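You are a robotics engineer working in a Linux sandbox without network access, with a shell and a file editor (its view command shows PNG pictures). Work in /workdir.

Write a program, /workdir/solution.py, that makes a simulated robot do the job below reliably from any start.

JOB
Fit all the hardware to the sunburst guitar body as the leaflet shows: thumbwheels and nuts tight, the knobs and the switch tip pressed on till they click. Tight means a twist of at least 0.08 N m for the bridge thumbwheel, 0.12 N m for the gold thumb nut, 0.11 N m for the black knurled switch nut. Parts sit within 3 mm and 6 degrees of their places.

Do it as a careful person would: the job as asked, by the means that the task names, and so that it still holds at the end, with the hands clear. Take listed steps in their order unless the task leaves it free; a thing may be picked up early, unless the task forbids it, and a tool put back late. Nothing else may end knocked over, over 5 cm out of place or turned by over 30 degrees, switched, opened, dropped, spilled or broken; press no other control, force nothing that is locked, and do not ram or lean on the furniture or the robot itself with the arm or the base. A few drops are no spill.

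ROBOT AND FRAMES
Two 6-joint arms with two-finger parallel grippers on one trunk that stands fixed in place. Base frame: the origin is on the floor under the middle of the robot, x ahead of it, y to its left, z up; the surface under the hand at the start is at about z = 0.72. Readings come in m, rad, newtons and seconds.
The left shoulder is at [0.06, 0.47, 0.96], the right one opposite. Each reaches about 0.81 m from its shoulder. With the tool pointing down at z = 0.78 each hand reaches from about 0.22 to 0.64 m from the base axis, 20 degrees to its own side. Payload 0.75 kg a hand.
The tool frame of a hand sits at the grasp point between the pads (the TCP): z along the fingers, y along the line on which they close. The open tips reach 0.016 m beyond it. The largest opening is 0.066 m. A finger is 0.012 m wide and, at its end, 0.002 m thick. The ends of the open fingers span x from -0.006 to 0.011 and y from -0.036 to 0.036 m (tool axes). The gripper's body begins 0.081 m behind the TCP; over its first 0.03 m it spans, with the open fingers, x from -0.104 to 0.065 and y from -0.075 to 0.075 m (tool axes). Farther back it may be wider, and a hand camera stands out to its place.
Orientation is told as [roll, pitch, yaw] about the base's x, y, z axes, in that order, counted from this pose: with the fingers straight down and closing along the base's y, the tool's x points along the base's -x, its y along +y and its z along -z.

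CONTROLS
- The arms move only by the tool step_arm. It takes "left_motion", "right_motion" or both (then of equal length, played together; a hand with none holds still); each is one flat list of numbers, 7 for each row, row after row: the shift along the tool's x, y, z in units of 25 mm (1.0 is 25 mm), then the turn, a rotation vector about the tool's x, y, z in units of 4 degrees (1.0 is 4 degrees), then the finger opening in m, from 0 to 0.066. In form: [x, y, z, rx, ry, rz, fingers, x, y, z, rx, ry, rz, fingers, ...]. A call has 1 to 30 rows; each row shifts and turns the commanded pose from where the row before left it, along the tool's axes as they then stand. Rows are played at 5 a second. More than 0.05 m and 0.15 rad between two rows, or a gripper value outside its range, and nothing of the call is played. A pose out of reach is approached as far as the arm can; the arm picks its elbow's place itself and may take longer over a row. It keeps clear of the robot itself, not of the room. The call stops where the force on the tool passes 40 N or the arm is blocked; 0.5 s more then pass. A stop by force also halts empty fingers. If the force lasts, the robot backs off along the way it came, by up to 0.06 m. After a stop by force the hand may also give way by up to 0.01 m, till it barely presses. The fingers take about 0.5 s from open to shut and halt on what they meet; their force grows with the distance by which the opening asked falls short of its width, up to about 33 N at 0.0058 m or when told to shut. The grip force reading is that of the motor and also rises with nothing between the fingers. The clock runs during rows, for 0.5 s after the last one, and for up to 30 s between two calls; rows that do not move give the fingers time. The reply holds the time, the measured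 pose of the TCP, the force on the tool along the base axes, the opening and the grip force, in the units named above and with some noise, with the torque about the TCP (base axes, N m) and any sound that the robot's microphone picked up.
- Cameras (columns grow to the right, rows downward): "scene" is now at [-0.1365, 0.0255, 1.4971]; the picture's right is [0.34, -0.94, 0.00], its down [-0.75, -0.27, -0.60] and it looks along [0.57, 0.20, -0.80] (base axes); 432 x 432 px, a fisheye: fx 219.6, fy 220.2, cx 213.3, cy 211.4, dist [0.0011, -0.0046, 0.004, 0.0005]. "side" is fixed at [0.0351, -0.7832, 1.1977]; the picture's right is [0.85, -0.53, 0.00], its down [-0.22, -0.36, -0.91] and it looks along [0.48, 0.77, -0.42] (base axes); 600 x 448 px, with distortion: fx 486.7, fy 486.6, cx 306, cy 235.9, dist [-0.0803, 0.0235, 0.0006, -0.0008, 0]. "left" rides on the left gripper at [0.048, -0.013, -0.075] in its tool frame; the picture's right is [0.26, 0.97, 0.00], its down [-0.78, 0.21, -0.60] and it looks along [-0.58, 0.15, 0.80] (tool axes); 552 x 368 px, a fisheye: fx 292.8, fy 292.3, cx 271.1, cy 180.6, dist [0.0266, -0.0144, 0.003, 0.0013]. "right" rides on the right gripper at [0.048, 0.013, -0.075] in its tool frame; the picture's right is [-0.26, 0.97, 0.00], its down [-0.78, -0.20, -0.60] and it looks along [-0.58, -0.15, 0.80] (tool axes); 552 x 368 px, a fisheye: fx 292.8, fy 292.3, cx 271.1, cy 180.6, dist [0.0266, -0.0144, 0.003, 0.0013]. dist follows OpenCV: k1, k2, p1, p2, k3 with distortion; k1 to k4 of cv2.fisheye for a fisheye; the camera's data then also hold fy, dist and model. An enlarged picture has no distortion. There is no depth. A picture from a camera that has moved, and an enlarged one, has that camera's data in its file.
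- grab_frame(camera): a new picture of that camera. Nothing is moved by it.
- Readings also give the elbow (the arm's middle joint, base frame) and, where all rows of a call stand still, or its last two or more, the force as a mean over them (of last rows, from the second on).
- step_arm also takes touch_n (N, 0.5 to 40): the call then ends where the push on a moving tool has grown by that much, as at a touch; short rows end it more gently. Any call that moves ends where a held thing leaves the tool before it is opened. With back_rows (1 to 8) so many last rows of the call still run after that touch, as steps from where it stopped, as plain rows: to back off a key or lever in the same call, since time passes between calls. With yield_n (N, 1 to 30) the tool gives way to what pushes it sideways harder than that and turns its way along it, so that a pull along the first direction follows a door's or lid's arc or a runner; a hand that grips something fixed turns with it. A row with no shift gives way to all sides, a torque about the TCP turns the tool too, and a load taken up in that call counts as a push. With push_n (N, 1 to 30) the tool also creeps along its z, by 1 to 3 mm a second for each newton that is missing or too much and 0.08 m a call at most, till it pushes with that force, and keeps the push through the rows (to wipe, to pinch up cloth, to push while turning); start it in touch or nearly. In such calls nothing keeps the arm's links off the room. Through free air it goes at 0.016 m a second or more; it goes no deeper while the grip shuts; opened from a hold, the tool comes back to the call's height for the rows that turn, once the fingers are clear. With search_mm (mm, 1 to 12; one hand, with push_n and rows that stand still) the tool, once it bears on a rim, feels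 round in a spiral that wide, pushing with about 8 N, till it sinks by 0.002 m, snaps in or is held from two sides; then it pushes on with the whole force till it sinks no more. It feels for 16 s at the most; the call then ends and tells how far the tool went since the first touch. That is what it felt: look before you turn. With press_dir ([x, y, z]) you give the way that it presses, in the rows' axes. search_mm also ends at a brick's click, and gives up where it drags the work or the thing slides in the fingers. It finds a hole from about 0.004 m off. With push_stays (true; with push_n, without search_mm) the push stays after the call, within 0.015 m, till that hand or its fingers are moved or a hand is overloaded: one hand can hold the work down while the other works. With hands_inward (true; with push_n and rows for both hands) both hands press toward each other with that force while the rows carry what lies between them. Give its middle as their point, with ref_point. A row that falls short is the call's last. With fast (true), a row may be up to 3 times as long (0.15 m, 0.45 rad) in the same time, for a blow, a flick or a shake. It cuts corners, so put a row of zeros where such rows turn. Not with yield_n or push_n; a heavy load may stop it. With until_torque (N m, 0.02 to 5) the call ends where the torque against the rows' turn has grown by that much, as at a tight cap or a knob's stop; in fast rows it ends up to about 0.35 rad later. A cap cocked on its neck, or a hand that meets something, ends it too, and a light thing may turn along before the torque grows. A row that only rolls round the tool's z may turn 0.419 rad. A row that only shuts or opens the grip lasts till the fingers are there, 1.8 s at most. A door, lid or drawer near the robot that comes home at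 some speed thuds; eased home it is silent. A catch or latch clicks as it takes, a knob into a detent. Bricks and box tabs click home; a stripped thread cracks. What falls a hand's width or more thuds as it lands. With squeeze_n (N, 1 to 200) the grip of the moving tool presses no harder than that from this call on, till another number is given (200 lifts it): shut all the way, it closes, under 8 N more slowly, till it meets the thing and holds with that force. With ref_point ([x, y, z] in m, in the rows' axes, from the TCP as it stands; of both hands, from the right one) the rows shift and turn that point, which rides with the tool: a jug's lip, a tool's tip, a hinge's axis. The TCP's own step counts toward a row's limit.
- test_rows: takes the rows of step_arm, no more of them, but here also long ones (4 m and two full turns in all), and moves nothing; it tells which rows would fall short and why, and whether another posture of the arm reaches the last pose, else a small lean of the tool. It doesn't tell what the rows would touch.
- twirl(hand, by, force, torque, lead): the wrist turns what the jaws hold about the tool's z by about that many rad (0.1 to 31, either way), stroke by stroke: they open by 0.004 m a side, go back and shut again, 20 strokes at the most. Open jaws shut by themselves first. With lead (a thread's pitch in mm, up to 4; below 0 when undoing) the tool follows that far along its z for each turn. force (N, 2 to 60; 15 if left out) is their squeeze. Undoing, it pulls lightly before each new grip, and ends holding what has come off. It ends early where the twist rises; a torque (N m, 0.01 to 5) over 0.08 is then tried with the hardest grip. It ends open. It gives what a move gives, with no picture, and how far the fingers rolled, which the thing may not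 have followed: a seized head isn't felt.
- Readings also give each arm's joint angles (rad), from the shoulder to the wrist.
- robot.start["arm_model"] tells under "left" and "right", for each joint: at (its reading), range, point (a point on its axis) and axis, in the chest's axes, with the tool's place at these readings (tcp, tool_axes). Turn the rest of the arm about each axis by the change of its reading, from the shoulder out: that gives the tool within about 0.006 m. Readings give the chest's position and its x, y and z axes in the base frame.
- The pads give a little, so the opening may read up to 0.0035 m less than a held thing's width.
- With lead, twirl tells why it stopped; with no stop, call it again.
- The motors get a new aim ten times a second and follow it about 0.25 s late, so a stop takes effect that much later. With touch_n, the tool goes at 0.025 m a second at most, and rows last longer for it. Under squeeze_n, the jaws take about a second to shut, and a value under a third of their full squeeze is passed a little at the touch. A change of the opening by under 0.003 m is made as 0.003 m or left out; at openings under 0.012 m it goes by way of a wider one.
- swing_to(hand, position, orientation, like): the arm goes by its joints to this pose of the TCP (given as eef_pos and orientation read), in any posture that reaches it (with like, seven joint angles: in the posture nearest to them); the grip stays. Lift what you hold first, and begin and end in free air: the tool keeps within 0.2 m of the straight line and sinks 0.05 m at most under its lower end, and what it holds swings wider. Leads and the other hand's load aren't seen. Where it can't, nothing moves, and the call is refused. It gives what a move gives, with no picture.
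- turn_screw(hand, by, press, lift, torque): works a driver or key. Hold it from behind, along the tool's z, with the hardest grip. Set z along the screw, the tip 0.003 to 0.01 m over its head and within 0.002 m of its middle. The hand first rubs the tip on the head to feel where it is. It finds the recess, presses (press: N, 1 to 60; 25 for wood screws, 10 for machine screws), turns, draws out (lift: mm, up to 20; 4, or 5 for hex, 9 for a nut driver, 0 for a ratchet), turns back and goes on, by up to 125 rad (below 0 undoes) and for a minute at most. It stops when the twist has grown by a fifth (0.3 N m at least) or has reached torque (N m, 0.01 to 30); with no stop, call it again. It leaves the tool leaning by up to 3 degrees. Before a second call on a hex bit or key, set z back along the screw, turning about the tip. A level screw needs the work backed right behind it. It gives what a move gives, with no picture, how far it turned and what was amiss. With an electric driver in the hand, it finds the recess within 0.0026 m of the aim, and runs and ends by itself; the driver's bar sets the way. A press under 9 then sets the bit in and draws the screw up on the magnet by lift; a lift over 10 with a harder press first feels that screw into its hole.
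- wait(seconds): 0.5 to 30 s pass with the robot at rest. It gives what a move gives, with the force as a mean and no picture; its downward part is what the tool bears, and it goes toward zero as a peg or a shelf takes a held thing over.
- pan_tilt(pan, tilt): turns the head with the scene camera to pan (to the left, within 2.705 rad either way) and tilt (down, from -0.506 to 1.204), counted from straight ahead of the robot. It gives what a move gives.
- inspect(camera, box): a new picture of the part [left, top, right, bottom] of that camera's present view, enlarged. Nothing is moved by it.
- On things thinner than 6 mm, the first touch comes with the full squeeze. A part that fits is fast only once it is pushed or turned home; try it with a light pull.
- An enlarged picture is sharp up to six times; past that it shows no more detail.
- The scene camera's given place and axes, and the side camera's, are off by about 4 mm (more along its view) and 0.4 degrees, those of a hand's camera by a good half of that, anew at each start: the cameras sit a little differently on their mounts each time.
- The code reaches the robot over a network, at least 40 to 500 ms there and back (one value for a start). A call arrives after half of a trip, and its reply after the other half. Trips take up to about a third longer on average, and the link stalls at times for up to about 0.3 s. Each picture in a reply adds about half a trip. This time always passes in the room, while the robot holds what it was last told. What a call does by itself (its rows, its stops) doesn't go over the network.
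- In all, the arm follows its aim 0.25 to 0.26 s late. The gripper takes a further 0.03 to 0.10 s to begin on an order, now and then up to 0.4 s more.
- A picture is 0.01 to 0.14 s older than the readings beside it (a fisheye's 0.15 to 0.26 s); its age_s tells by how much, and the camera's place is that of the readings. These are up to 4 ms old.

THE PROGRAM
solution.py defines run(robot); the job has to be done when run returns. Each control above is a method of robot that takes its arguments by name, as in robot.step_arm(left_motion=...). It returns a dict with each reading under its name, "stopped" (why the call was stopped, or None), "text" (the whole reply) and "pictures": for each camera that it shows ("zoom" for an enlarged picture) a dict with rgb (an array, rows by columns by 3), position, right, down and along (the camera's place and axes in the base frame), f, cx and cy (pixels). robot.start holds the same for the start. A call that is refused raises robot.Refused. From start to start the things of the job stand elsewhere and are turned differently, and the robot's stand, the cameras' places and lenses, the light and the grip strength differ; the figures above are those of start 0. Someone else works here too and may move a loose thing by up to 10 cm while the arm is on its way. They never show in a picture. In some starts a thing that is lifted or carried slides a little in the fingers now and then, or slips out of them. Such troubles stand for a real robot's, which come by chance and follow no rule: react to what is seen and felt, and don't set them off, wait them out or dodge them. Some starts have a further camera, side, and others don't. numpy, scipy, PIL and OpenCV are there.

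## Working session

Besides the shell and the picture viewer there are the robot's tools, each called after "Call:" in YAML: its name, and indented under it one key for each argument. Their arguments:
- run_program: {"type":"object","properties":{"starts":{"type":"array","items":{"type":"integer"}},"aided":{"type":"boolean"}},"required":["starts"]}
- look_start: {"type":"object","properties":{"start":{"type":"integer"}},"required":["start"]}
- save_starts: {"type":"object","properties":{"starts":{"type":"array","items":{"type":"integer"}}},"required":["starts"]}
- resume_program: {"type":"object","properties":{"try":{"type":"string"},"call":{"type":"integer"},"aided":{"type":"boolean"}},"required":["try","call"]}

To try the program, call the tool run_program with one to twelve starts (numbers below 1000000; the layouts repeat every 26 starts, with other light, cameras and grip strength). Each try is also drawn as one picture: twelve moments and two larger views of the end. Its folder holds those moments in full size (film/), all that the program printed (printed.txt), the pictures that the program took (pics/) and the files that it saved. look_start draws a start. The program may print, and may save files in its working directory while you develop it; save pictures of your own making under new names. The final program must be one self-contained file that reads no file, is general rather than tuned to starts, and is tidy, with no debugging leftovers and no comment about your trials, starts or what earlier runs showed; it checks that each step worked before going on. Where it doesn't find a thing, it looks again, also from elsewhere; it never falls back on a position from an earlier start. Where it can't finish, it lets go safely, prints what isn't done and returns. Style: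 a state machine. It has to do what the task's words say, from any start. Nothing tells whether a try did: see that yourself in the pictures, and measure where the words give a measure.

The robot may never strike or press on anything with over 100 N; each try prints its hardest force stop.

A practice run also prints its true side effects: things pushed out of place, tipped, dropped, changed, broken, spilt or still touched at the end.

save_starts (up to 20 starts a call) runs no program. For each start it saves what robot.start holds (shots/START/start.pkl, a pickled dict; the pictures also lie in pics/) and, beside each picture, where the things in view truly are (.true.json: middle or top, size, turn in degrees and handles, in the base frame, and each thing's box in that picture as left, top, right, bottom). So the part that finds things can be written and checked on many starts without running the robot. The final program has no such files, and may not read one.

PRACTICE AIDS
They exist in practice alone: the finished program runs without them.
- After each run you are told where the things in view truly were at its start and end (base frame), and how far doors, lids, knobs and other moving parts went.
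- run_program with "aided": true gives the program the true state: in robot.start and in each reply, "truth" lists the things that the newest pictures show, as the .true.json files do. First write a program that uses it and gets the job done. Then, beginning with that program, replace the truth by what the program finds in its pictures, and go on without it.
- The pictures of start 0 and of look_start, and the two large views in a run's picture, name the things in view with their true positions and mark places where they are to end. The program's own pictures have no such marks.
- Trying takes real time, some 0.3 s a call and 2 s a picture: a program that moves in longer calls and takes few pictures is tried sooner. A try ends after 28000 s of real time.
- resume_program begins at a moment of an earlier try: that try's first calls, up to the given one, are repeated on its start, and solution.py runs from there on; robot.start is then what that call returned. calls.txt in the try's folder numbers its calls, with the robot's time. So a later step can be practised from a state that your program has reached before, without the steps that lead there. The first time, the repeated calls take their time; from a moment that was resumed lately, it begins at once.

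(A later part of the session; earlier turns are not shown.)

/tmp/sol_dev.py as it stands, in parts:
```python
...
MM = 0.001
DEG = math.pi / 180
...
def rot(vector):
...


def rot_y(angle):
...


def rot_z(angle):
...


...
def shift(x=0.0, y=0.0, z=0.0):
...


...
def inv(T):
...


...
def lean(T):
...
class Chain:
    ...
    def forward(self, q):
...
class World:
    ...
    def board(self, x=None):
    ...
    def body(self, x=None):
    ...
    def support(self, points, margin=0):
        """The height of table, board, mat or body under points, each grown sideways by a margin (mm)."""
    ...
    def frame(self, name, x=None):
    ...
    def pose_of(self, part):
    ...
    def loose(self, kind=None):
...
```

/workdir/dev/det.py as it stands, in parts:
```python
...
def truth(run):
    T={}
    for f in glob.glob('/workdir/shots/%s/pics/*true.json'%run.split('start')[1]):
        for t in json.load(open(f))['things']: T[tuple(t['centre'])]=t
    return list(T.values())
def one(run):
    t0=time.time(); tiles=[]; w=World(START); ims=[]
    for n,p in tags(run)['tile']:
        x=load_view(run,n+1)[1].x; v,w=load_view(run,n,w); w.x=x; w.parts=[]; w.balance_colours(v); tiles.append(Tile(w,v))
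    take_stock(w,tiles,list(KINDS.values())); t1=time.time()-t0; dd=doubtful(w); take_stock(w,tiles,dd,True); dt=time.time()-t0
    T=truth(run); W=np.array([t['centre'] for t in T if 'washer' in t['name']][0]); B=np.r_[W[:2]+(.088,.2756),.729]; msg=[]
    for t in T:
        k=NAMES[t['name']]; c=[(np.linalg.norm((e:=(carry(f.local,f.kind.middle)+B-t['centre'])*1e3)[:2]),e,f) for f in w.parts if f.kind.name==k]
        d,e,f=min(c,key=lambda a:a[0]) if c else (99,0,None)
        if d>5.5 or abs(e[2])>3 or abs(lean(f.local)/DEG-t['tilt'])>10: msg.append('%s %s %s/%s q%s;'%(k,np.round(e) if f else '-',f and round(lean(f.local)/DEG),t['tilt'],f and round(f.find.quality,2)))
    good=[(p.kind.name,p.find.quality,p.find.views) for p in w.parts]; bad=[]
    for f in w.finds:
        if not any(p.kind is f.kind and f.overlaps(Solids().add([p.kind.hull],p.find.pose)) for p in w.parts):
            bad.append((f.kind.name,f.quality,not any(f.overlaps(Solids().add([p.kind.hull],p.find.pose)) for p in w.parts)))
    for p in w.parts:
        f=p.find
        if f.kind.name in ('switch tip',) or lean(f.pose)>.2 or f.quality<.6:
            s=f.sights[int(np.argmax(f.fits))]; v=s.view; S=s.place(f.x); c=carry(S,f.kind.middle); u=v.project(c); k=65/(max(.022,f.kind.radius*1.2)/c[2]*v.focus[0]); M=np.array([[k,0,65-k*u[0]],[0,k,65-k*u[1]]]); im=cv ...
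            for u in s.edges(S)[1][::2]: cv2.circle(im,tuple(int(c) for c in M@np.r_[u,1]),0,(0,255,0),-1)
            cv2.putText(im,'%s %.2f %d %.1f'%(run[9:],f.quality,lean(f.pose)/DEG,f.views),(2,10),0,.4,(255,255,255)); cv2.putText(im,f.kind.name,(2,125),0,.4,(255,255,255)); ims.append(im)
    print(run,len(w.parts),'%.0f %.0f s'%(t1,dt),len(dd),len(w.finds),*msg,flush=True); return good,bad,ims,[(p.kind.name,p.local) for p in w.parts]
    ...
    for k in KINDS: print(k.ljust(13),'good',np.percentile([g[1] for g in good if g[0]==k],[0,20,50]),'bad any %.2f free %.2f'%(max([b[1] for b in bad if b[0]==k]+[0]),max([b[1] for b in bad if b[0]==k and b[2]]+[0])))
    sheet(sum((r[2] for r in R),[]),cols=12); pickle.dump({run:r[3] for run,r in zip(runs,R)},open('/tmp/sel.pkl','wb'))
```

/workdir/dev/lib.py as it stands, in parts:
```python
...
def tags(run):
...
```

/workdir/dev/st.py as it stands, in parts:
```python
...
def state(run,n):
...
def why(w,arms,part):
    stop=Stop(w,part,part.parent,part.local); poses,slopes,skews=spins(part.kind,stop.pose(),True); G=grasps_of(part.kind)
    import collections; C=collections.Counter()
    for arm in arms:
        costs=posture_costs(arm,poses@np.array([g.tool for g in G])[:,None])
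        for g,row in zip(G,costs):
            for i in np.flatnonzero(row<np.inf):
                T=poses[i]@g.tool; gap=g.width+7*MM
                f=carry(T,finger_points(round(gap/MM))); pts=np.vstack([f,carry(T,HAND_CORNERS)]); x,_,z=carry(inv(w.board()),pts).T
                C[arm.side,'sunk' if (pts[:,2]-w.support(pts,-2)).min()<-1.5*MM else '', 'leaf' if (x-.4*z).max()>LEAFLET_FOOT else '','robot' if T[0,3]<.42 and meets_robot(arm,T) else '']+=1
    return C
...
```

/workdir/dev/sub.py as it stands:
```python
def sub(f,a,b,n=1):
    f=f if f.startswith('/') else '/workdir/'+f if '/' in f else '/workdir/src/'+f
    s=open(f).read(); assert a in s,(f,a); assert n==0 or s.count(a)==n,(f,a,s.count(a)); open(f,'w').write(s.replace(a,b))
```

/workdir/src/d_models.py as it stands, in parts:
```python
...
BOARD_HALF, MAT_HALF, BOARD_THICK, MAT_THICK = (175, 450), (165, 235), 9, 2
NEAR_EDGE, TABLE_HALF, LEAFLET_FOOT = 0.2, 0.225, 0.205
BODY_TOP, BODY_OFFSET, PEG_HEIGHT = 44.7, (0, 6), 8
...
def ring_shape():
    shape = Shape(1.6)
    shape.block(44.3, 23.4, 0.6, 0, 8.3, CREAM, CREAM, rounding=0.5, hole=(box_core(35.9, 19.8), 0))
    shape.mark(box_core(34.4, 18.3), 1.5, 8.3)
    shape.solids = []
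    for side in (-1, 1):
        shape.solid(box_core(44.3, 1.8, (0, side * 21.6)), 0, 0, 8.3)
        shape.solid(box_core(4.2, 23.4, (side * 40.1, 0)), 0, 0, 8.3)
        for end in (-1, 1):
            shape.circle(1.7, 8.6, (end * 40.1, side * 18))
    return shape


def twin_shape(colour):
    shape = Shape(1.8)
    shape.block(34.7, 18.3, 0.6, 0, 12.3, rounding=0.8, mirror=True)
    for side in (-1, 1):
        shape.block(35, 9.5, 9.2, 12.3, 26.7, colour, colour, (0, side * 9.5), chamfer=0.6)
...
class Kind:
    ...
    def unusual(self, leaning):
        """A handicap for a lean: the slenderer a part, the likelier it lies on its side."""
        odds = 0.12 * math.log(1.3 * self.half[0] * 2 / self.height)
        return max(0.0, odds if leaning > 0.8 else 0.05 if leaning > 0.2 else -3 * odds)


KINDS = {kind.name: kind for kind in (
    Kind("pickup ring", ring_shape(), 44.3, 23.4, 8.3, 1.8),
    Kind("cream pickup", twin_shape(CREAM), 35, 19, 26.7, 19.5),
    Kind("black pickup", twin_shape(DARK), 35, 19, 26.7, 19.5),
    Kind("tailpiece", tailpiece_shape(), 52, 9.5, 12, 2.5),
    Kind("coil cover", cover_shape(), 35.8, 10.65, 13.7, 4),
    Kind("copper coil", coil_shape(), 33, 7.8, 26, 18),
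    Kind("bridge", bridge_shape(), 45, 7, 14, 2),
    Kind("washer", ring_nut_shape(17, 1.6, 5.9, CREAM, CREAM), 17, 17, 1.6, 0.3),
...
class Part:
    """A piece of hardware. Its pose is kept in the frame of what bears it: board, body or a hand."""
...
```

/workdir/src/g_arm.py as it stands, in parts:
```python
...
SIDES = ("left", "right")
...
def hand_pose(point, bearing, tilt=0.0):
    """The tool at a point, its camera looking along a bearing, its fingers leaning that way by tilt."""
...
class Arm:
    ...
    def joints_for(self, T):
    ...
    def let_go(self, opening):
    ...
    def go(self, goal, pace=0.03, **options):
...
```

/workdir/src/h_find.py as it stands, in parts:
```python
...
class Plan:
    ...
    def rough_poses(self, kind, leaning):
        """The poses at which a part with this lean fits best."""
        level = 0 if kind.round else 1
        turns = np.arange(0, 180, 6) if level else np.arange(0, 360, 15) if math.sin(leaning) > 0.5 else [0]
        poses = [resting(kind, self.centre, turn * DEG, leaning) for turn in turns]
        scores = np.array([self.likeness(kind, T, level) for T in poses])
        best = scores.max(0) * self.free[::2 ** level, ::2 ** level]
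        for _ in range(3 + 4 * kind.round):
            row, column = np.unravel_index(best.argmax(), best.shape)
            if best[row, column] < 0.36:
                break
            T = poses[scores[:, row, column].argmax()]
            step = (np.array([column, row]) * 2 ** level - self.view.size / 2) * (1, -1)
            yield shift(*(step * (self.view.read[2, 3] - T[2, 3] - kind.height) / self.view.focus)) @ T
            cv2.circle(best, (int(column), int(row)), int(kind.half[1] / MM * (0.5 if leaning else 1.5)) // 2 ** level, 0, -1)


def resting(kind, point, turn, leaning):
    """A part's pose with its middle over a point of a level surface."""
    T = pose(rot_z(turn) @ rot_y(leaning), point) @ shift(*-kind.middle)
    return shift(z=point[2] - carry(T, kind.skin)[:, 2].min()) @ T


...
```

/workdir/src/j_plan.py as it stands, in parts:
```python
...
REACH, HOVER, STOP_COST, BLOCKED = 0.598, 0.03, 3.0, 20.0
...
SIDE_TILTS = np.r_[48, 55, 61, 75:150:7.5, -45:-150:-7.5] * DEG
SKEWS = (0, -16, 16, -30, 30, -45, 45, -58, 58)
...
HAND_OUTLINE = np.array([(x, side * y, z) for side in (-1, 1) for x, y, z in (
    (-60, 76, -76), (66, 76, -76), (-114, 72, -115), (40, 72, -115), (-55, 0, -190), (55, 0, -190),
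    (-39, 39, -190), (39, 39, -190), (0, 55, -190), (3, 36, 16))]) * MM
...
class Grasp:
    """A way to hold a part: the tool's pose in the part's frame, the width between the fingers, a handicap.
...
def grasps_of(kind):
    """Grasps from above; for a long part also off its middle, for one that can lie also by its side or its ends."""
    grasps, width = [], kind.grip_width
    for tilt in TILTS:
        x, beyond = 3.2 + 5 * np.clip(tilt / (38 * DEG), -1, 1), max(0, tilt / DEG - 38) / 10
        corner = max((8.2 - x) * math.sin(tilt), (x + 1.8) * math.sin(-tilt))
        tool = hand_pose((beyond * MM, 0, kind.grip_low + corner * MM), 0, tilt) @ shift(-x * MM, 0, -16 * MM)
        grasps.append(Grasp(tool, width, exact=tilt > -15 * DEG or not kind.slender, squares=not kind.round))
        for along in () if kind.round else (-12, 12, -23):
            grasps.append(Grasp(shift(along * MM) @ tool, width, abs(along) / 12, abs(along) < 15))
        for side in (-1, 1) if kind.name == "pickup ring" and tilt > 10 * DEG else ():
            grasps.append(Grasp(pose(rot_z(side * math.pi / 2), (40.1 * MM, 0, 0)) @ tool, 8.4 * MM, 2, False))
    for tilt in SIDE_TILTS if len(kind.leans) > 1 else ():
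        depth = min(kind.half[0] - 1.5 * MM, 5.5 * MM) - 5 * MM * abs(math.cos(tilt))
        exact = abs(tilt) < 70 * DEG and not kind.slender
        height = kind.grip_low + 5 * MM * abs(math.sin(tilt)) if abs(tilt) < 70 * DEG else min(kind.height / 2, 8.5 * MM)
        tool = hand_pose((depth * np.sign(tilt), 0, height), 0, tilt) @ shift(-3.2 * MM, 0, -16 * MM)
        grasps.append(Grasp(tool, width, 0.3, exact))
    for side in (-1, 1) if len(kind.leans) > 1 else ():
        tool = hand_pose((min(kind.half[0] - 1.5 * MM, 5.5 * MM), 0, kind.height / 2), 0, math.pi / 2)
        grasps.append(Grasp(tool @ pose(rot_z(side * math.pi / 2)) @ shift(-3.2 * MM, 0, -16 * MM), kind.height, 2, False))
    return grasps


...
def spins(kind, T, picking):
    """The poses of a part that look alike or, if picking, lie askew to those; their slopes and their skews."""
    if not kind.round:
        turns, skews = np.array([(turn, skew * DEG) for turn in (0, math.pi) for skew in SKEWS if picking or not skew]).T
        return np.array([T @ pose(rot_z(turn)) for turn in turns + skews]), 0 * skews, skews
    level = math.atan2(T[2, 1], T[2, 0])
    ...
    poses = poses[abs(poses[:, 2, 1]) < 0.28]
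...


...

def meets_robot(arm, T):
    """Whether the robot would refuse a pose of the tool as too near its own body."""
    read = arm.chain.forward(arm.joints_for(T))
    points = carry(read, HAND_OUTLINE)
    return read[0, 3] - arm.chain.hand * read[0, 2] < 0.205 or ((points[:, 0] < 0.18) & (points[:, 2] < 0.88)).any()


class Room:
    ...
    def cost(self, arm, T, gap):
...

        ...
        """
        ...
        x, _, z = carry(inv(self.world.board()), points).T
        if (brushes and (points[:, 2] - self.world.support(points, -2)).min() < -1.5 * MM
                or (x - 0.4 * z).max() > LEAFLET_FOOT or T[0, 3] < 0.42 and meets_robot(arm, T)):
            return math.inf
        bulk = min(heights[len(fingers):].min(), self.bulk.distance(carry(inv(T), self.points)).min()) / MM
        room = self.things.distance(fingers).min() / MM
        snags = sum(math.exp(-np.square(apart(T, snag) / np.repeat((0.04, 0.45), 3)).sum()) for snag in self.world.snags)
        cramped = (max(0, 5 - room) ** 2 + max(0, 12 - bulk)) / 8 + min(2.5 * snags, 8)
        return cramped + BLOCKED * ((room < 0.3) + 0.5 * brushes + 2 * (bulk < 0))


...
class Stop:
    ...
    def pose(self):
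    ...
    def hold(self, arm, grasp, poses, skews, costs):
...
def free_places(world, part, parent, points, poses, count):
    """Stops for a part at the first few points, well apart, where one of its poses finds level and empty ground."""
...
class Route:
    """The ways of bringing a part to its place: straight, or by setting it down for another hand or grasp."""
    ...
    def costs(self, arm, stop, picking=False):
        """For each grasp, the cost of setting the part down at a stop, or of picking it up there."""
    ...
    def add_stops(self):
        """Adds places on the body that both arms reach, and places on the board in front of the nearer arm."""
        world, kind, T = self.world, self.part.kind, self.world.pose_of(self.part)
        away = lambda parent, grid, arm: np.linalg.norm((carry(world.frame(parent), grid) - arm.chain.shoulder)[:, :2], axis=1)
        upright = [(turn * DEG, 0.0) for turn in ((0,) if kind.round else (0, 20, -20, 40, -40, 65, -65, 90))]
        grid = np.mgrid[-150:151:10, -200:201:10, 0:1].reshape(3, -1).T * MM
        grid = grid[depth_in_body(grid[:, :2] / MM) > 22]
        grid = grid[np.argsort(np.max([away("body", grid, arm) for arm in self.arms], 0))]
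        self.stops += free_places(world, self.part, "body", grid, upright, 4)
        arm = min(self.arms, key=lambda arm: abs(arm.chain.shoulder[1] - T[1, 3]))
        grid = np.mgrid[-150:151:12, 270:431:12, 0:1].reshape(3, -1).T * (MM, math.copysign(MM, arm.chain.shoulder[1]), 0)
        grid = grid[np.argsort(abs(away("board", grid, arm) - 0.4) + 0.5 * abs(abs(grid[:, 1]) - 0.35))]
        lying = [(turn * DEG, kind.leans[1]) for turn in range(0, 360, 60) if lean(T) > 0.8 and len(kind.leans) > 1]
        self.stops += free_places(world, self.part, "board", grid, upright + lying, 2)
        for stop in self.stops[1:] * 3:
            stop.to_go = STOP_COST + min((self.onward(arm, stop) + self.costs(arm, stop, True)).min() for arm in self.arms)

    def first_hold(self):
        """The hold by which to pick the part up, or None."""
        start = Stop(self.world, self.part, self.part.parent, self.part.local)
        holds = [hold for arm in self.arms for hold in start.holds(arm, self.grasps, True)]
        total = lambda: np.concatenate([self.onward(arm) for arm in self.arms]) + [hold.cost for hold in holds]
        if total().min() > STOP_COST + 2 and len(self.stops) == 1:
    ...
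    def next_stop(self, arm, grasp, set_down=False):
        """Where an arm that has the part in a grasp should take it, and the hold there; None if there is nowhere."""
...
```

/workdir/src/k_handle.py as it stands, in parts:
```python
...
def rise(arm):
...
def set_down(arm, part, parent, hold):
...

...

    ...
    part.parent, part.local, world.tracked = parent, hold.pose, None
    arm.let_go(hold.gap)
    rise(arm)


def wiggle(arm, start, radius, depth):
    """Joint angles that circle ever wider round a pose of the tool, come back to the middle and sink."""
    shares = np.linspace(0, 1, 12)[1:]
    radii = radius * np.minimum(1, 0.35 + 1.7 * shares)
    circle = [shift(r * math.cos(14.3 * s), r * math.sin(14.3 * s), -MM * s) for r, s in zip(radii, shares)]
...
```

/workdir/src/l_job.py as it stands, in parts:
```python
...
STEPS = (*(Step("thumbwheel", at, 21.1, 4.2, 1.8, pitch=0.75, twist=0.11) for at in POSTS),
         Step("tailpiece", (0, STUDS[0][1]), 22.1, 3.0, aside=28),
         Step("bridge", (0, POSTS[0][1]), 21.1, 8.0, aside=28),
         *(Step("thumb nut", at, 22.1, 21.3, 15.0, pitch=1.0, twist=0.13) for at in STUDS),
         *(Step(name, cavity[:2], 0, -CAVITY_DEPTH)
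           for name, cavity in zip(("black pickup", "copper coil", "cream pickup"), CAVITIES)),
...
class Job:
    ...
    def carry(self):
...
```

```bash
cd /workdir; for r in runs/01[89]_* runs/02*; do [ -f $r/printed.txt ] && grep -H -E "left the fingers|no longer|leaves|not seen in the fingers|left the tool" $r/printed.txt | sed 's/runs.//; s/.printed.txt//' | cut -c1-110; done | awk -F: '{print $1":"$2}' | sort | uniq -c | awk '{printf "%s %s %s; ",$1,$2,$3}'; echo; grep -h "MISHAP" runs/028_*/log.txt | cut -c1-90 | sed 's/[0-9.]\+/N/g' | sort | uniq -c | sort -rn | head -20; echo; grep -h "Not done" runs/02[2-8]*/printed.txt | cut -d, -f1 | sort | uniq -c
```

```text
1 018_start2:switch nut; 1 018_start7:thumb nut; 1 019_start29:switch tip; 1 019_start32:switch nut; 2 019_start33:tailpiece ; 1 019_start39:washer ; 2 019_start61:thumbwheel ; 1 021_start28:bridge ; 3 021_start29:switch nut; 2 021_start29:switch tip; 1 021_start30:thumb nut; 2 021_start32:switch nut; 1 021_start35:cream pickup; 1 021_start36:switch nut; 1 024_start32:switch tip; 2 024_start34:switch tip; 1 024_start39:switch tip; 1 025_start29:switch tip; 1 025_start37:switch tip; 1 028_start15:switch nut; 1 028_start16:tailpiece ; 1 028_start17:bridge ; 1 028_start17:washer ; 2 028_start18:switch nut; 1 028_start18:thumb nut; 1 028_start20:switch nut; 1 028_start20:thumbwheel ; 1 028_start23:switch nut; 1 028_start24:tailpiece ; 1 028_start25:cream pickup; 
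      4 MISHAP SCREW the fingers closed on N mm, not on N mm
      3 MISHAP INSERT stopped in row N (left hand): the force on the tool passed its limit at N N
      2 MISHAP SCREW the part has left the fingers
      2 MISHAP SCREW stopped in row N (right hand): the force on the tool passed its limit at N N
      2 MISHAP PICK stopped in row N (left hand): the held thing left the tool; the commanded pose
      1 MISHAP SCREW the hand is held up
      1 MISHAP SCREW stopped in row N (right hand): the held thing left the tool; the commanded p
      1 MISHAP SCREW stopped in row N (left hand): the held thing left the tool; the commanded po
      1 MISHAP REGRIP the fingers closed on N mm, not on N mm
      1 MISHAP RECOVER stopped in row N (right hand): the force on the tool passed its limit at N
      1 MISHAP RECOVER stopped in row N (left hand): the held thing left the tool; the commanded p
      1 MISHAP PICK the hand is held up
      1 MISHAP PICK the fingers do not get round the part
      1 MISHAP PICK the fingers closed on N mm, not on N mm
      1 MISHAP PICK stopped in row N (right hand): the held thing left the tool; the commanded pos
      1 MISHAP INSERT the part is not seen in the fingers
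      1 MISHAP INSERT the part does not find its seat
      1 MISHAP INSERT stopped in row N (right hand): the held thing left the tool; the commanded p
      1 MISHAP INSERT stopped in row N (left hand): the held thing left the tool; the commanded p
      1 MISHAP CARRY stopped in row N (right hand): the held thing left the tool; the commanded po

      1 Not done: amber knob
      1 Not done: black knob
      1 Not done: bridge
      6 Not done: switch tip
      1 Not done: tailpiece
      1 Not done: thumb nut
      1 Not done: thumbwheel
      1 Not done: washer
```

```bash
cd /workdir; ls -t /tmp/*.py | head -8; for f in $(ls -t /tmp/*.py | grep -v -E "sol_dev|e1|t5|devx" | head -3); do echo "== $f"; head -c 2200 $f; done
```

```text
/tmp/t5.py
/tmp/e1.py
/tmp/sol_dev.py
/tmp/t3.py
/tmp/t4.py
/tmp/t2.py
/tmp/devx.py
/tmp/x2.py
== /tmp/t3.py
exec(open('/workdir/dev/st.py').read())
from scipy.optimize import least_squares
import re
np.set_printoptions(precision=3)
D=[(d[-1],d[5]) for d in pickle.load(open('/tmp/near.pkl','rb')) if d[9]]; n1=len(D)
for f in glob.glob('/workdir/runs/017_*/*t.pkl'):
    for s,y,z,b,t,gap,r in pickle.load(open(f,'rb')):
        m=re.search(r"short: row 2 \(row 2: the arm would meet the robot's body; short by ([\d.]+) m",r)
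        if m and z<.8: D.append((hand_pose((.1+float(m.group(1)),y,z),b,t),gap))
Ts=np.array([d[0] for d in D]); gaps=np.array([d[1] for d in D]); print(n1,len(D))
def dist(p,k=None):
    S=p[2:].reshape(-1,4); out=[]
    for side in (1,-1):
        P=np.broadcast_to(S[:,:3],(len(Ts),len(S),3)).copy(); P[:,:2,1]+=gaps[:,None]*500; P[...,1]*=side
        W=np.einsum('nij,nkj->nki',Ts[:,:3,:3],P)+Ts[:,None,:3,3]*1e3; dx,dz=W[...,0]-p[0],W[...,2]-p[1]
        out.append(np.where((dx>0)&(dz>0),np.hypot(dx,dz),np.maximum(dx,dz))-S[:,3])
    return np.minimum(*out)
res=lambda p:dist(p).min(1)
p0=np.array([152,820, 3,3,8,12, 0,12,-35,28, 40,0,-85,35, 0,55,-88,30, -40,50,-95,30, -85,45,-110,30, 20,30,-115,35, 0,0,-150,50, 0,0,-200,50.])
rng=np.random.default_rng(0); best=None
for k in range(24):
    st=(p0 if best is None or k%3==0 else best.x)+rng.normal(0,8 if k else 0,len(p0))
    f=least_squares(lambda p:np.r_[res(p),(p-p0)*.06],st,loss='soft_l1',x_scale=5,max_nfev=40)
    if best is None or f.cost<best.cost: best=f
r=res(best.x); print(best.x[:2].round(0)); print(best.x[2:].reshape(-1,4).round(0)); print(np.percentile(r,[0,1,5,25,50,75,95,99,100])); print(np.bincount(dist(best.x).argmin(1)))
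near=Ts[:,0,3]<.215; print(np.percentile(r[near],[0,5,25,50,75,95,100]))
for i in np.argsort(-r)[:8]: print(Ts[i][:3,3],Ts[i][:3,2],Ts[i][:3,0],'%.1f'%r[i])
== /tmp/t4.py
exec(open('/workdir/dev/st.py').read())
np.set_printoptions(precision=2)
def alltiles(run):
    return tags(run)['tile']
def mk(run,ns):
    tiles=[]
    for n in ns:
        v,w0=load_view(run,n); v2,w=load_view(run,n+1); 
        # world after the view was taken in is not stored: redo it
        w0.wide[v.camera]=load_view(run,n-1)[0]; w0.tracked=None; w0.take_in(v); tiles.append(Tile(w0,v))
    return tiles,w0
if __name__=='__main__':
  _log[0]=open('/dev/null','w'); os.chdir('/tmp')
  for run,name,T in (('028_start23','black knob',None),):
    w,arms=state(run,31); part=[p for p in w.loose(KINDS[name]) if lean(p.local)>1][0]; ims=[]
    for n,pt in alltiles(run):
        v,w=load_view(run,n); P=w.board()@part.local; c=carry(inv(w.eye(v)),carry(P,part.kind.middle))
        if c[2]>0 and v.inside(v.project(c),10):
            tiles,w=mk(run,[n]); P=w.board()@part.local; f=Find(tiles,part.kind,P,at_rest(P,1.5,3))
            if f.views:
                s=f.sights[0]; print(n,'views %.2f q %.2f match %.2f fit %.2f spill %.2f odd %.2f'%(f.views,f.quality,s.match,s.quality(f.x),spill(s,part.kind,f.x),oddness(w,part.kind,f.pose)),apart(P,f.pose)*1e3)
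                im,M=crop(tiles[0].view,w,carry(P,part.kind.middle),.03,250); im=np.ascontiguousarray(im)
                for u in s.edges(s.place(f.x))[1]: cv2.circle(im,tuple(int(c) for c in M@np.r_[u,1]),1,(0,255,0),-1)
                cv2.putText(im,str(n),(3,14),0,.5,(255,255,0),1); ims.append(im)
    sheet(ims[:18],cols=6)
== /tmp/t2.py
exec(open('/workdir/dev/st.py').read())
import re,collections
np.set_printoptions(precision=3)
out=sum([pickle.load(open(f,'rb')) for f in glob.glob('/workdir/runs/029_*/right.pkl')],[])
print(collections.Counter(re.sub(r'[\d.]+','#',o[-1])[:110] for o in out).most_common(8))
w=World(START); ch=w.chain['right']; D=[]
for A,B,y,z,b,t,gap,r in out:
    m=re.search(r"row 2 \(row 2: the arm would meet the robot's body; short by ([\d.]+) m",r)
    if m: T=shift(float(m.group(1)))@B
    elif 'short' not in r: T=B
    else: continue
    pts=carry(T,HAND_OUTLINE); low=pts[pts[:,2]<.88]
    D.append((T[0,3],y,z,b/DEG,t/DEG,gap,T[0,3]-ch.hand*T[0,2],T[2,3]-ch.hand*T[2,2],low[:,0].min(),bool(m),T))
D.sort(key=lambda d:d[0])
for d in D[:70:2]+D[70::14]: print(' '.join('%7.3f'%v for v in d[:-1]))
pickle.dump(D,open('/tmp/near.pkl','wb'))
```

```bash
cd /workdir; cat > /tmp/e2.py <<'EOF'
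exec(open('/workdir/dev/sub.py').read())
# near the robot
sub('j_plan.py','''def meets_robot(arm, T):
    """Whether the robot would refuse a pose of the tool as too near its own body."""
    read = arm.chain.forward(arm.joints_for(T))
    points = carry(read, HAND_OUTLINE)
    return read[0, 3] - arm.chain.hand * read[0, 2] < 0.205 or ((points[:, 0] < 0.18) & (points[:, 2] < 0.88)).any()
''','''def elbow_room(arm, T):
    """How much nearer to its own body the robot would let a pose of the tool come."""
    read = arm.chain.forward(arm.joints_for(T))
    points = carry(read, HAND_OUTLINE)
    return (points[points[:, 2] < 0.88, 0] - 0.16).min(initial=read[0, 3] - arm.chain.hand * read[0, 2] - 0.18)
''')
sub('j_plan.py','''        if (brushes and (points[:, 2] - self.world.support(points, -2)).min() < -1.5 * MM
                or (x - 0.4 * z).max() > LEAFLET_FOOT or T[0, 3] < 0.42 and meets_robot(arm, T)):
            return math.inf
''','''        spare = elbow_room(arm, T) / MM if T[0, 3] < 0.42 else math.inf
        if (brushes and (points[:, 2] - self.world.support(points, -2)).min() < -1.5 * MM
                or (x - 0.4 * z).max() > LEAFLET_FOOT or spare < 0):
            return math.inf
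''')
sub('j_plan.py','''(max(0, 5 - room) ** 2 + max(0, 12 - bulk)) / 8 +''','''(max(0, 5 - room) ** 2 + max(0, 12 - bulk)) / 8 + max(0, 25 - spare) ** 2 / 40 +''')
sub('d_models.py','NEAR_EDGE, TABLE_HALF, LEAFLET_FOOT = 0.2,','NEAR_EDGE, TABLE_HALF, LEAFLET_FOOT = 0.17,')
# long parts on their side
sub('d_models.py','''        odds = 0.12 * math.log(1.3 * self.half[0] * 2 / self.height)
''','''        odds = 0.12 * math.log(1.3 * self.half[0] * 2 / self.height) if self.round else 0.06
''')
sub('d_models.py','52, 9.5, 12, 2.5),','52, 9.5, 12, 2.5, leans=(90,)),')
sub('d_models.py','35.8, 10.65, 13.7, 4),','35.8, 10.65, 13.7, 4, leans=(90,)),')
sub('d_models.py','33, 7.8, 26, 18),','33, 7.8, 26, 18, leans=(90,)),')
sub('d_models.py','45, 7, 14, 2),','45, 7, 14, 2, leans=(90,)),')
sub('h_find.py','''    T = pose(rot_z(turn) @ rot_y(leaning), point) @ shift(*-kind.middle)''','''    T = pose(rot_z(turn) @ (rot_y(leaning) if kind.round else rot((leaning, 0, 0))), point) @ shift(*-kind.middle)''')
sub('h_find.py','''        level = 0 if kind.round else 1
        turns = np.arange(0, 180, 6) if level else np.arange(0, 360, 15) if math.sin(leaning) > 0.5 else [0]
''','''        level, lying = 0 if kind.round else 1, math.sin(leaning) > 0.5
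        turns = np.arange(0, 360 if lying else 180, 6) if level else np.arange(0, 360, 15) if lying else [0]
''')
sub('j_plan.py','''    for tilt in SIDE_TILTS if len(kind.leans) > 1 else ():
''','''    return grasps + (side_grasps if kind.round else flank_grasps)(kind) * (len(kind.leans) > 1)


def side_grasps(kind):
    """Grasps on a round part that may lie on its side: across it at any slant, or by its ends."""
    grasps, width = [], kind.grip_width
    for tilt in SIDE_TILTS:
''')
sub('j_plan.py','''    for side in (-1, 1) if len(kind.leans) > 1 else ():
        tool = hand_pose((min(kind.half[0] - 1.5 * MM, 5.5 * MM), 0, kind.height / 2), 0, math.pi / 2)
        grasps.append(Grasp(tool @ pose(rot_z(side * math.pi / 2)) @ shift(-3.2 * MM, 0, -16 * MM), kind.height, 2, False))
    return grasps
''','''    for side in (-1, 1):
        tool = hand_pose((min(kind.half[0] - 1.5 * MM, 5.5 * MM), 0, kind.height / 2), 0, math.pi / 2) @ pose(rot_z(side * math.pi / 2))
        grasps += [Grasp(pose(rot_z(spin)) @ tool @ shift(-3.2 * MM, 0, -16 * MM), kind.height, 2, False) for spin in (0, -0.75, 0.75)]
    return grasps


def flank_grasps(kind):
    """Grasps on the top and the bottom of a long part that lies on its side."""
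    side = pose(rot((-math.pi / 2, 0, 0)), kind.middle)
    return [Grasp(side @ hand_pose((0, 0, height * MM), bearing, tilt) @ shift(-3.2 * MM, 0, -16 * MM), kind.height, handicap, False)
            for height, handicap in ((-1.5, 0), (1, 2)) for bearing in (0, math.pi) for tilt in np.array([0, 15, 30, -15, -30]) * DEG]
''')
sub('j_plan.py','''"""Grasps from above; for a long part also off its middle, for one that can lie also by its side or its ends."""''','''"""Grasps from above; for a long part also off its middle, for one that can lie also from the side."""''')
sub('j_plan.py','''for skew in SKEWS if picking or not skew]).T''','''for skew in SKEWS
                                 if not skew or picking and lean(T) < 0.6]).T''')
sub('j_plan.py','''        lying = [(turn * DEG, kind.leans[1]) for turn in range(0, 360, 60) if lean(T) > 0.8 and len(kind.leans) > 1]
''','''        lying = [(turn * DEG, kind.leans[1]) for turn in range(0, 360, 60) if lean(T) > 0.8 and kind.round and len(kind.leans) > 1]
''')
sub('j_plan.py','''        grid = grid[np.argsort(np.max([away("body", grid, arm) for arm in self.arms], 0))]
        self.stops += free_places(world, self.part, "body", grid, upright, 4)
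''','''        on_body = grid[np.argsort(np.max([away("body", grid, arm) for arm in self.arms], 0))]
        self.stops += free_places(world, self.part, "body", on_body, upright, 4)
''')
sub('j_plan.py','''self.costs(arm, stop, True)).min() for arm in self.arms)
''','''self.costs(arm, stop, True)).min() for arm in self.arms)
        if lean(T) > 0.8 and not kind.round:
            tipped = [(turn * DEG, math.atan2(kind.half[1], kind.middle[2]) - 5 * DEG) for turn in range(0, 360, 30)]
            for stop in free_places(world, self.part, "board", grid, tipped, 2) + free_places(world, self.part, "body", on_body, tipped, 4):
                stop.to_go = STOP_COST + 4 * (stop.parent == "body")
                self.stops.append(stop)
''')
sub('j_plan.py','''        """Adds places on the body that both arms reach, and places on the board in front of the nearer arm."""''','''        """Adds places on the body that both arms reach, and places on the board in front of the nearer arm.

        A long part that lies on its side is let go on its edge, tipped so far that it falls upright.
        """''')
sub('k_handle.py','''    arm.let_go(hold.gap)
    rise(arm)


def wiggle''','''    arm.let_go(hold.gap)
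    if lean(hold.pose) > 0.3 and not part.kind.round:
        arm.go(arm.tool() @ shift(z=-15 * MM), 0.003, rest=1, touching=True)
        part.local = pose(rot_z(math.atan2(hold.pose[1, 0], hold.pose[0, 0])), (*hold.pose[:2, 3], 0))
    rise(arm)


def wiggle''')
EOF
python3 /tmp/e2.py; sed -i 's/T\[0,3\]<.42 and meets_robot(arm,T)/T[0,3]<.42 and elbow_room(arm,T)<0/' dev/st.py
cat > /tmp/t6.py <<'EOF'
exec(open('/workdir/dev/st.py').read())
import time
np.set_printoptions(precision=3)
def chain(w,arms,part,step):
    txt=''; t0=time.time()
    for k in range(6):
        r=Route(w,arms,part,step); h=r.first_hold()
        if not h: txt+='NONE %s'%dict(why(w,arms,part)); break
        T=w.frame(part.parent)@h.pose@h.grasp.tool
        txt+='%s tilt%d%s(%.0f/%.0f sp%.0f)'%(h.arm.side[0].upper(),math.acos(-T[2,2])/DEG+.5,'s%d'%(h.skew/DEG) if h.skew else '' if h.grasp.exact else 'i',h.cost,r.cost,elbow_room(h.arm,T)*1e3)
        way=r.next_stop(h.arm,h.grasp)
        if not way: txt+='NOWAY'; break
        stop,h2=way
        if stop.step: txt+=' goal'; break
        T=w.frame(stop.parent)@h2.pose@h.grasp.tool
        txt+=' >%s lean%d tilt%d c%.1f; '%(stop.parent,lean(h2.pose)/DEG,math.acos(-T[2,2])/DEG+.5,h2.cost); part.parent,part.local=stop.parent,h2.pose
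        if lean(h2.pose) > 0.3 and not part.kind.round: part.local = pose(rot_z(math.atan2(h2.pose[1, 0], h2.pose[0, 0])), (*h2.pose[:2, 3], 0))
    else: txt+='LOOP'
    return txt+' %.1fs'%(time.time()-t0)
def put(run,n,name,xy,turn,leaning):
    w,arms=state(run,n); kind=KINDS[name]; p=np.r_[xy,0]; p[2]=w.support(p[None])[0]
    w.parts=[q for q in w.parts if q.fitted or np.linalg.norm(w.pose_of(q)[:2,3]-xy)>.02]
    par='body' if p[2]>.76 else 'board'
    part=Part(kind,par,inv(w.frame(par))@resting(kind,p,turn*DEG,leaning*DEG),None); w.parts.append(part)
    print(run,name,xy,turn,leaning,chain(w,arms,part,[s for s in STEPS if s.kind is kind][0]),flush=True)
if __name__=='__main__':
  for run,n,name in (('028_start25',207,'thumb nut'),('028_start15',126,'tailpiece')):
    for k in range(n,n+400):
        w,arms=state(run,k); L=w.loose(KINDS[name])
        if L and L[-1].parent not in SIDES: break
    p=L[-1]; print(run,name,w.pose_of(p)[:3,3],w.pose_of(p)[:3,2],chain(w,arms,p,[s for s in STEPS if s.kind is p.kind][0]))
  put('028_start25',207,'amber knob',(.187,-.204),0,0)
  put('028_start22',137,'bridge',(.333,-.247),88,90)
  put('028_start22',137,'bridge',(.333,-.247),88,-90)
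  put('028_start22',137,'copper coil',(.333,-.247),88,90)
  put('028_start22',137,'tailpiece',(.45,.2),20,90)
  put('028_start21',40,'thumbwheel',(.292,-.306),0,90)
  put('028_start21',40,'thumbwheel',(.292,-.306),180,90)
EOF
python3 /tmp/t6.py
```

```text
028_start25 thumb nut [ 0.221 -0.335  0.726] [-0.011 -1.     0.008] R tilt28i(14/36 sp34) >board lean90 tilt28 c3.4; R tilt38(3/13 sp34) >body lean0 tilt52 c4.8; L tilt0(0/3 sp39) goal 3.2s
028_start15 tailpiece [ 0.707 -0.305  0.729] [0.008 0.005 1.   ] R tilt40s58(10/21 sp385) >body lean0 tilt40 c3.0; L tilt22(2/5 sp256) goal 1.5s
028_start25 amber knob (0.187, -0.204) 0 0 R tilt35(3/9 sp18) >body lean0 tilt35 c2.1; L tilt0(0/0 sp39) goal 0.9s
028_start22 bridge (0.333, -0.247) 88 90 R tilt0i(10/24 sp97) >board lean40 tilt50 c8.8; R tilt15(0/6 sp147) >body lean0 tilt15 c0.9; L tilt15(1/2 sp194) goal 3.6s
028_start22 bridge (0.333, -0.247) 88 -90 R tilt0i(10/24 sp97) >board lean40 tilt50 c8.5; R tilt15(0/6 sp147) >body lean0 tilt15 c0.9; L tilt15(1/2 sp194) goal 3.4s
028_start22 copper coil (0.333, -0.247) 88 90 NONE {('right', 'sunk', '', ''): 14, ('right', '', '', ''): 6} 2.8s
028_start22 tailpiece (0.45, 0.2) 20 90 L tilt0i(0/5 sp206) >board lean52 tilt37 c2.3; L tilt0(0/1 sp233) goal 2.0s
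028_start21 thumbwheel (0.292, -0.306) 0 90 NONE {('right', 'sunk', '', ''): 68, ('right', 'sunk', '', 'robot'): 12, ('right', '', '', 'robot'): 4} 1.0s
028_start21 thumbwheel (0.292, -0.306) 180 90 R tilt27(14/31 sp27) >board lean90 tilt23 c1.1; R tilt38(2/13 sp127) >body lean0 tilt52 c4.7; L tilt8(0/2 sp124) goal 2.3s
```

```bash
cd /workdir; cat > /tmp/e3.py <<'EOF'
exec(open('/workdir/dev/sub.py').read())
sub('j_plan.py','''    for side in (-1, 1):
        tool = hand_pose((min(kind.half[0] - 1.5 * MM, 5.5 * MM), 0, kind.height / 2), 0, math.pi / 2) @ pose(rot_z(side * math.pi / 2))
        grasps += [Grasp(pose(rot_z(spin)) @ tool @ shift(-3.2 * MM, 0, -16 * MM), kind.height, 2, False) for spin in (0, -0.75, 0.75)]
    return grasps
''','''    for depth, spin, handicap in ((min(kind.half[0] - 1.5 * MM, 5.5 * MM), 0, 2), (2 * MM, -0.7, 3), (2 * MM, 0.7, 3),
                                  (6.5 * MM - kind.half[0], 0, 4)):
        tool = pose(rot_z(spin)) @ hand_pose((depth, 0, kind.height / 2), 0, math.pi / 2)
        grasps += [Grasp(tool @ pose(rot_z(side * math.pi / 2)) @ shift(-3.2 * MM, 0, -16 * MM), kind.height, handicap, False)
                   for side in (-1, 1)]
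    return grasps
''')
sub('j_plan.py','''            tipped = [(turn * DEG, math.atan2(kind.half[1], kind.middle[2]) - 5 * DEG) for turn in range(0, 360, 30)]
''','''            tipped = [(turn * DEG, min(math.atan2(kind.half[1], kind.middle[2]) - 3 * DEG, 45 * DEG)) for turn in range(0, 360, 30)]
''')
EOF
python3 /tmp/e3.py; python3 /tmp/t6.py; python3 - <<'EOF'
exec(open('/workdir/dev/st.py').read())
w,arms=state('028_start21',40); print(w.board()[:3,3]*1e3)
EOF
```

```text
028_start25 thumb nut [ 0.221 -0.335  0.726] [-0.011 -1.     0.008] R tilt15i(8/29 sp11) >board lean90 tilt0 c0.2; R tilt38(3/13 sp34) >body lean0 tilt52 c4.8; L tilt0(0/3 sp39) goal 2.7s
028_start15 tailpiece [ 0.707 -0.305  0.729] [0.008 0.005 1.   ] R tilt40s58(10/21 sp385) >body lean0 tilt40 c3.0; L tilt22(2/5 sp256) goal 1.3s
028_start25 amber knob (0.187, -0.204) 0 0 R tilt35(3/9 sp18) >body lean0 tilt35 c2.1; L tilt0(0/0 sp39) goal 0.8s
028_start22 bridge (0.333, -0.247) 88 90 R tilt0i(10/21 sp97) >board lean42 tilt48 c6.3; R tilt15(0/6 sp147) >body lean0 tilt15 c0.9; L tilt15(1/2 sp194) goal 3.3s
028_start22 bridge (0.333, -0.247) 88 -90 R tilt0i(10/21 sp97) >board lean42 tilt48 c6.0; R tilt15(0/6 sp147) >body lean0 tilt15 c0.9; L tilt15(1/2 sp194) goal 3.2s
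028_start22 copper coil (0.333, -0.247) 88 90 R tilt0i(11/34 sp97) >board lean27 tilt62 c18.5; R tilt8(0/7 sp179) >body lean0 tilt8 c0.8; L tilt22(1/3 sp156) goal 4.6s
028_start22 tailpiece (0.45, 0.2) 20 90 L tilt0i(0/7 sp206) >board lean45 tilt45 c4.2; L tilt0(0/1 sp232) goal 2.0s
028_start21 thumbwheel (0.292, -0.306) 0 90 R tilt0i(0/20 sp56) >board lean90 tilt0 c0.1; R tilt38(2/13 sp127) >body lean0 tilt52 c4.7; L tilt8(0/2 sp124) goal 2.7s
028_start21 thumbwheel (0.292, -0.306) 180 90 R tilt0i(0/20 sp56) >board lean90 tilt0 c0.0; R tilt45(4/13 sp154) >body lean0 tilt45 c3.4; L tilt8(0/2 sp124) goal 2.6s
[467.2  19.  729.6]
```

```bash
cd /workdir; sed -i 's|max(0, 25 - spare) \*\* 2 / 40|max(0, 25 - spare) ** 2 / 25|' src/j_plan.py
python3 - <<'EOF'
exec(open('/workdir/dev/sub.py').read())
sub('dev/det.py',"%run.split('start')[1]):","%(int(run.split('start')[1])%26)):")
sub('dev/det.py',"for n,p in tags(run)['tile']:","for n,p in tags(run)['tile'][:8]:")
sub('dev/det.py',"open('/tmp/sel.pkl','wb')","open('/tmp/sel%s.pkl'%sys.argv[1],'wb')")
EOF
time python3 dev/det.py 028 2>&1 | grep -v "^  update\|^STOCK" | cut -c1-250
```

```text
028_start14 20 21 22 s 0 20
028_start15 20 22 24 s 1 22
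028_start16 20 24 25 s 0 20
028_start17 20 20 29 s 1 27
028_start18 20 22 22 s 0 20
028_start19 20 21 22 s 0 20
028_start20 20 18 37 s 3 55
028_start21 19 20 42 s 3 75 thumbwheel [189.  46.   3.] 1/90 q0.79;
028_start22 20 23 43 s 3 46
028_start23 20 24 40 s 2 52
028_start24 20 22 23 s 0 20
028_start25 20 20 36 s 3 56
pickup ring   good [0.63 0.84 0.87] bad any 0.00 free 0.00
cream pickup  good [0.52 0.64 0.7 ] bad any 0.00 free 0.00
black pickup  good [0.55 0.65 0.71] bad any 0.00 free 0.00
tailpiece     good [0.74 0.77 0.81] bad any 0.00 free 0.00
coil cover    good [0.88 0.94 0.98] bad any 0.00 free 0.00
copper coil   good [0.75 0.79 0.83] bad any 0.00 free 0.00
bridge        good [0.54 0.59 0.62] bad any 0.49 free 0.00
washer        good [0.97 1.02 1.05] bad any 0.00 free 0.00
black knob    good [0.51 0.61 0.67] bad any 0.65 free 0.44
amber knob    good [0.56 0.8  0.88] bad any 0.48 free 0.00
jack          good [0.57 0.58 0.63] bad any 0.00 free 0.00
thumb nut     good [0.61 0.74 0.79] bad any 0.41 free 0.00
switch nut    good [0.51 0.6  0.74] bad any 0.43 free 0.33
thumbwheel    good [0.64 0.75 0.8 ] bad any 0.43 free 0.43
switch tip    good [0.58 0.67 0.77] bad any 0.00 free 0.00
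real	3m13.405s
user	6m2.246s
sys	0m0.749s
```

```bash
cd /workdir; cp /tmp/m1.png /tmp/m2.png; python3 /tmp/t4.py | cut -c1-150
```

```text
20 views 1.00 q 0.60 match 0.77 fit 0.88 spill 0.10 odd 0.09 [-0.28 -0.06 -0.07 -2.33  0.03  8.53]
22 views 0.95 q 0.54 match 0.71 fit 0.80 spill 0.09 odd 0.09 [ 0.14 -0.06 -0.05 -1.   -0.82 -8.54]
76 views 1.00 q 0.33 match 0.72 fit 0.72 spill 0.48 odd 0.09 [-0.03 -0.36 -0.04 -2.37 -0.48  1.18]
78 views 1.00 q 0.50 match 0.62 fit 0.74 spill 0.09 odd 0.09 [-0.21  0.08 -0.05 -0.61 -0.73 -8.66]
457 views 0.72 q 0.60 match 0.80 fit 0.89 spill 0.03 odd 0.09 [-0.31 -0.19 -0.02 -2.27 -1.14 -8.84]
459 views 1.00 q 0.51 match 0.69 fit 0.76 spill 0.11 odd 0.09 [ 0.34 -0.16 -0.07 -2.63 -1.01 -5.67]
465 views 1.00 q 0.35 match 0.53 fit 0.58 spill 0.17 odd 0.09 [ -0.15  -1.19  -0.17 -11.76  -2.07  10.49]
467 views 1.00 q 0.36 match 0.40 fit 0.51 spill 0.05 odd 0.09 [ 0.46  0.3  -0.12  2.32  3.01 35.98]
515 views 1.00 q 0.42 match 0.48 fit 0.60 spill 0.05 odd 0.09 [ 0.75  0.43 -0.06  2.76  0.23 -6.26]
```

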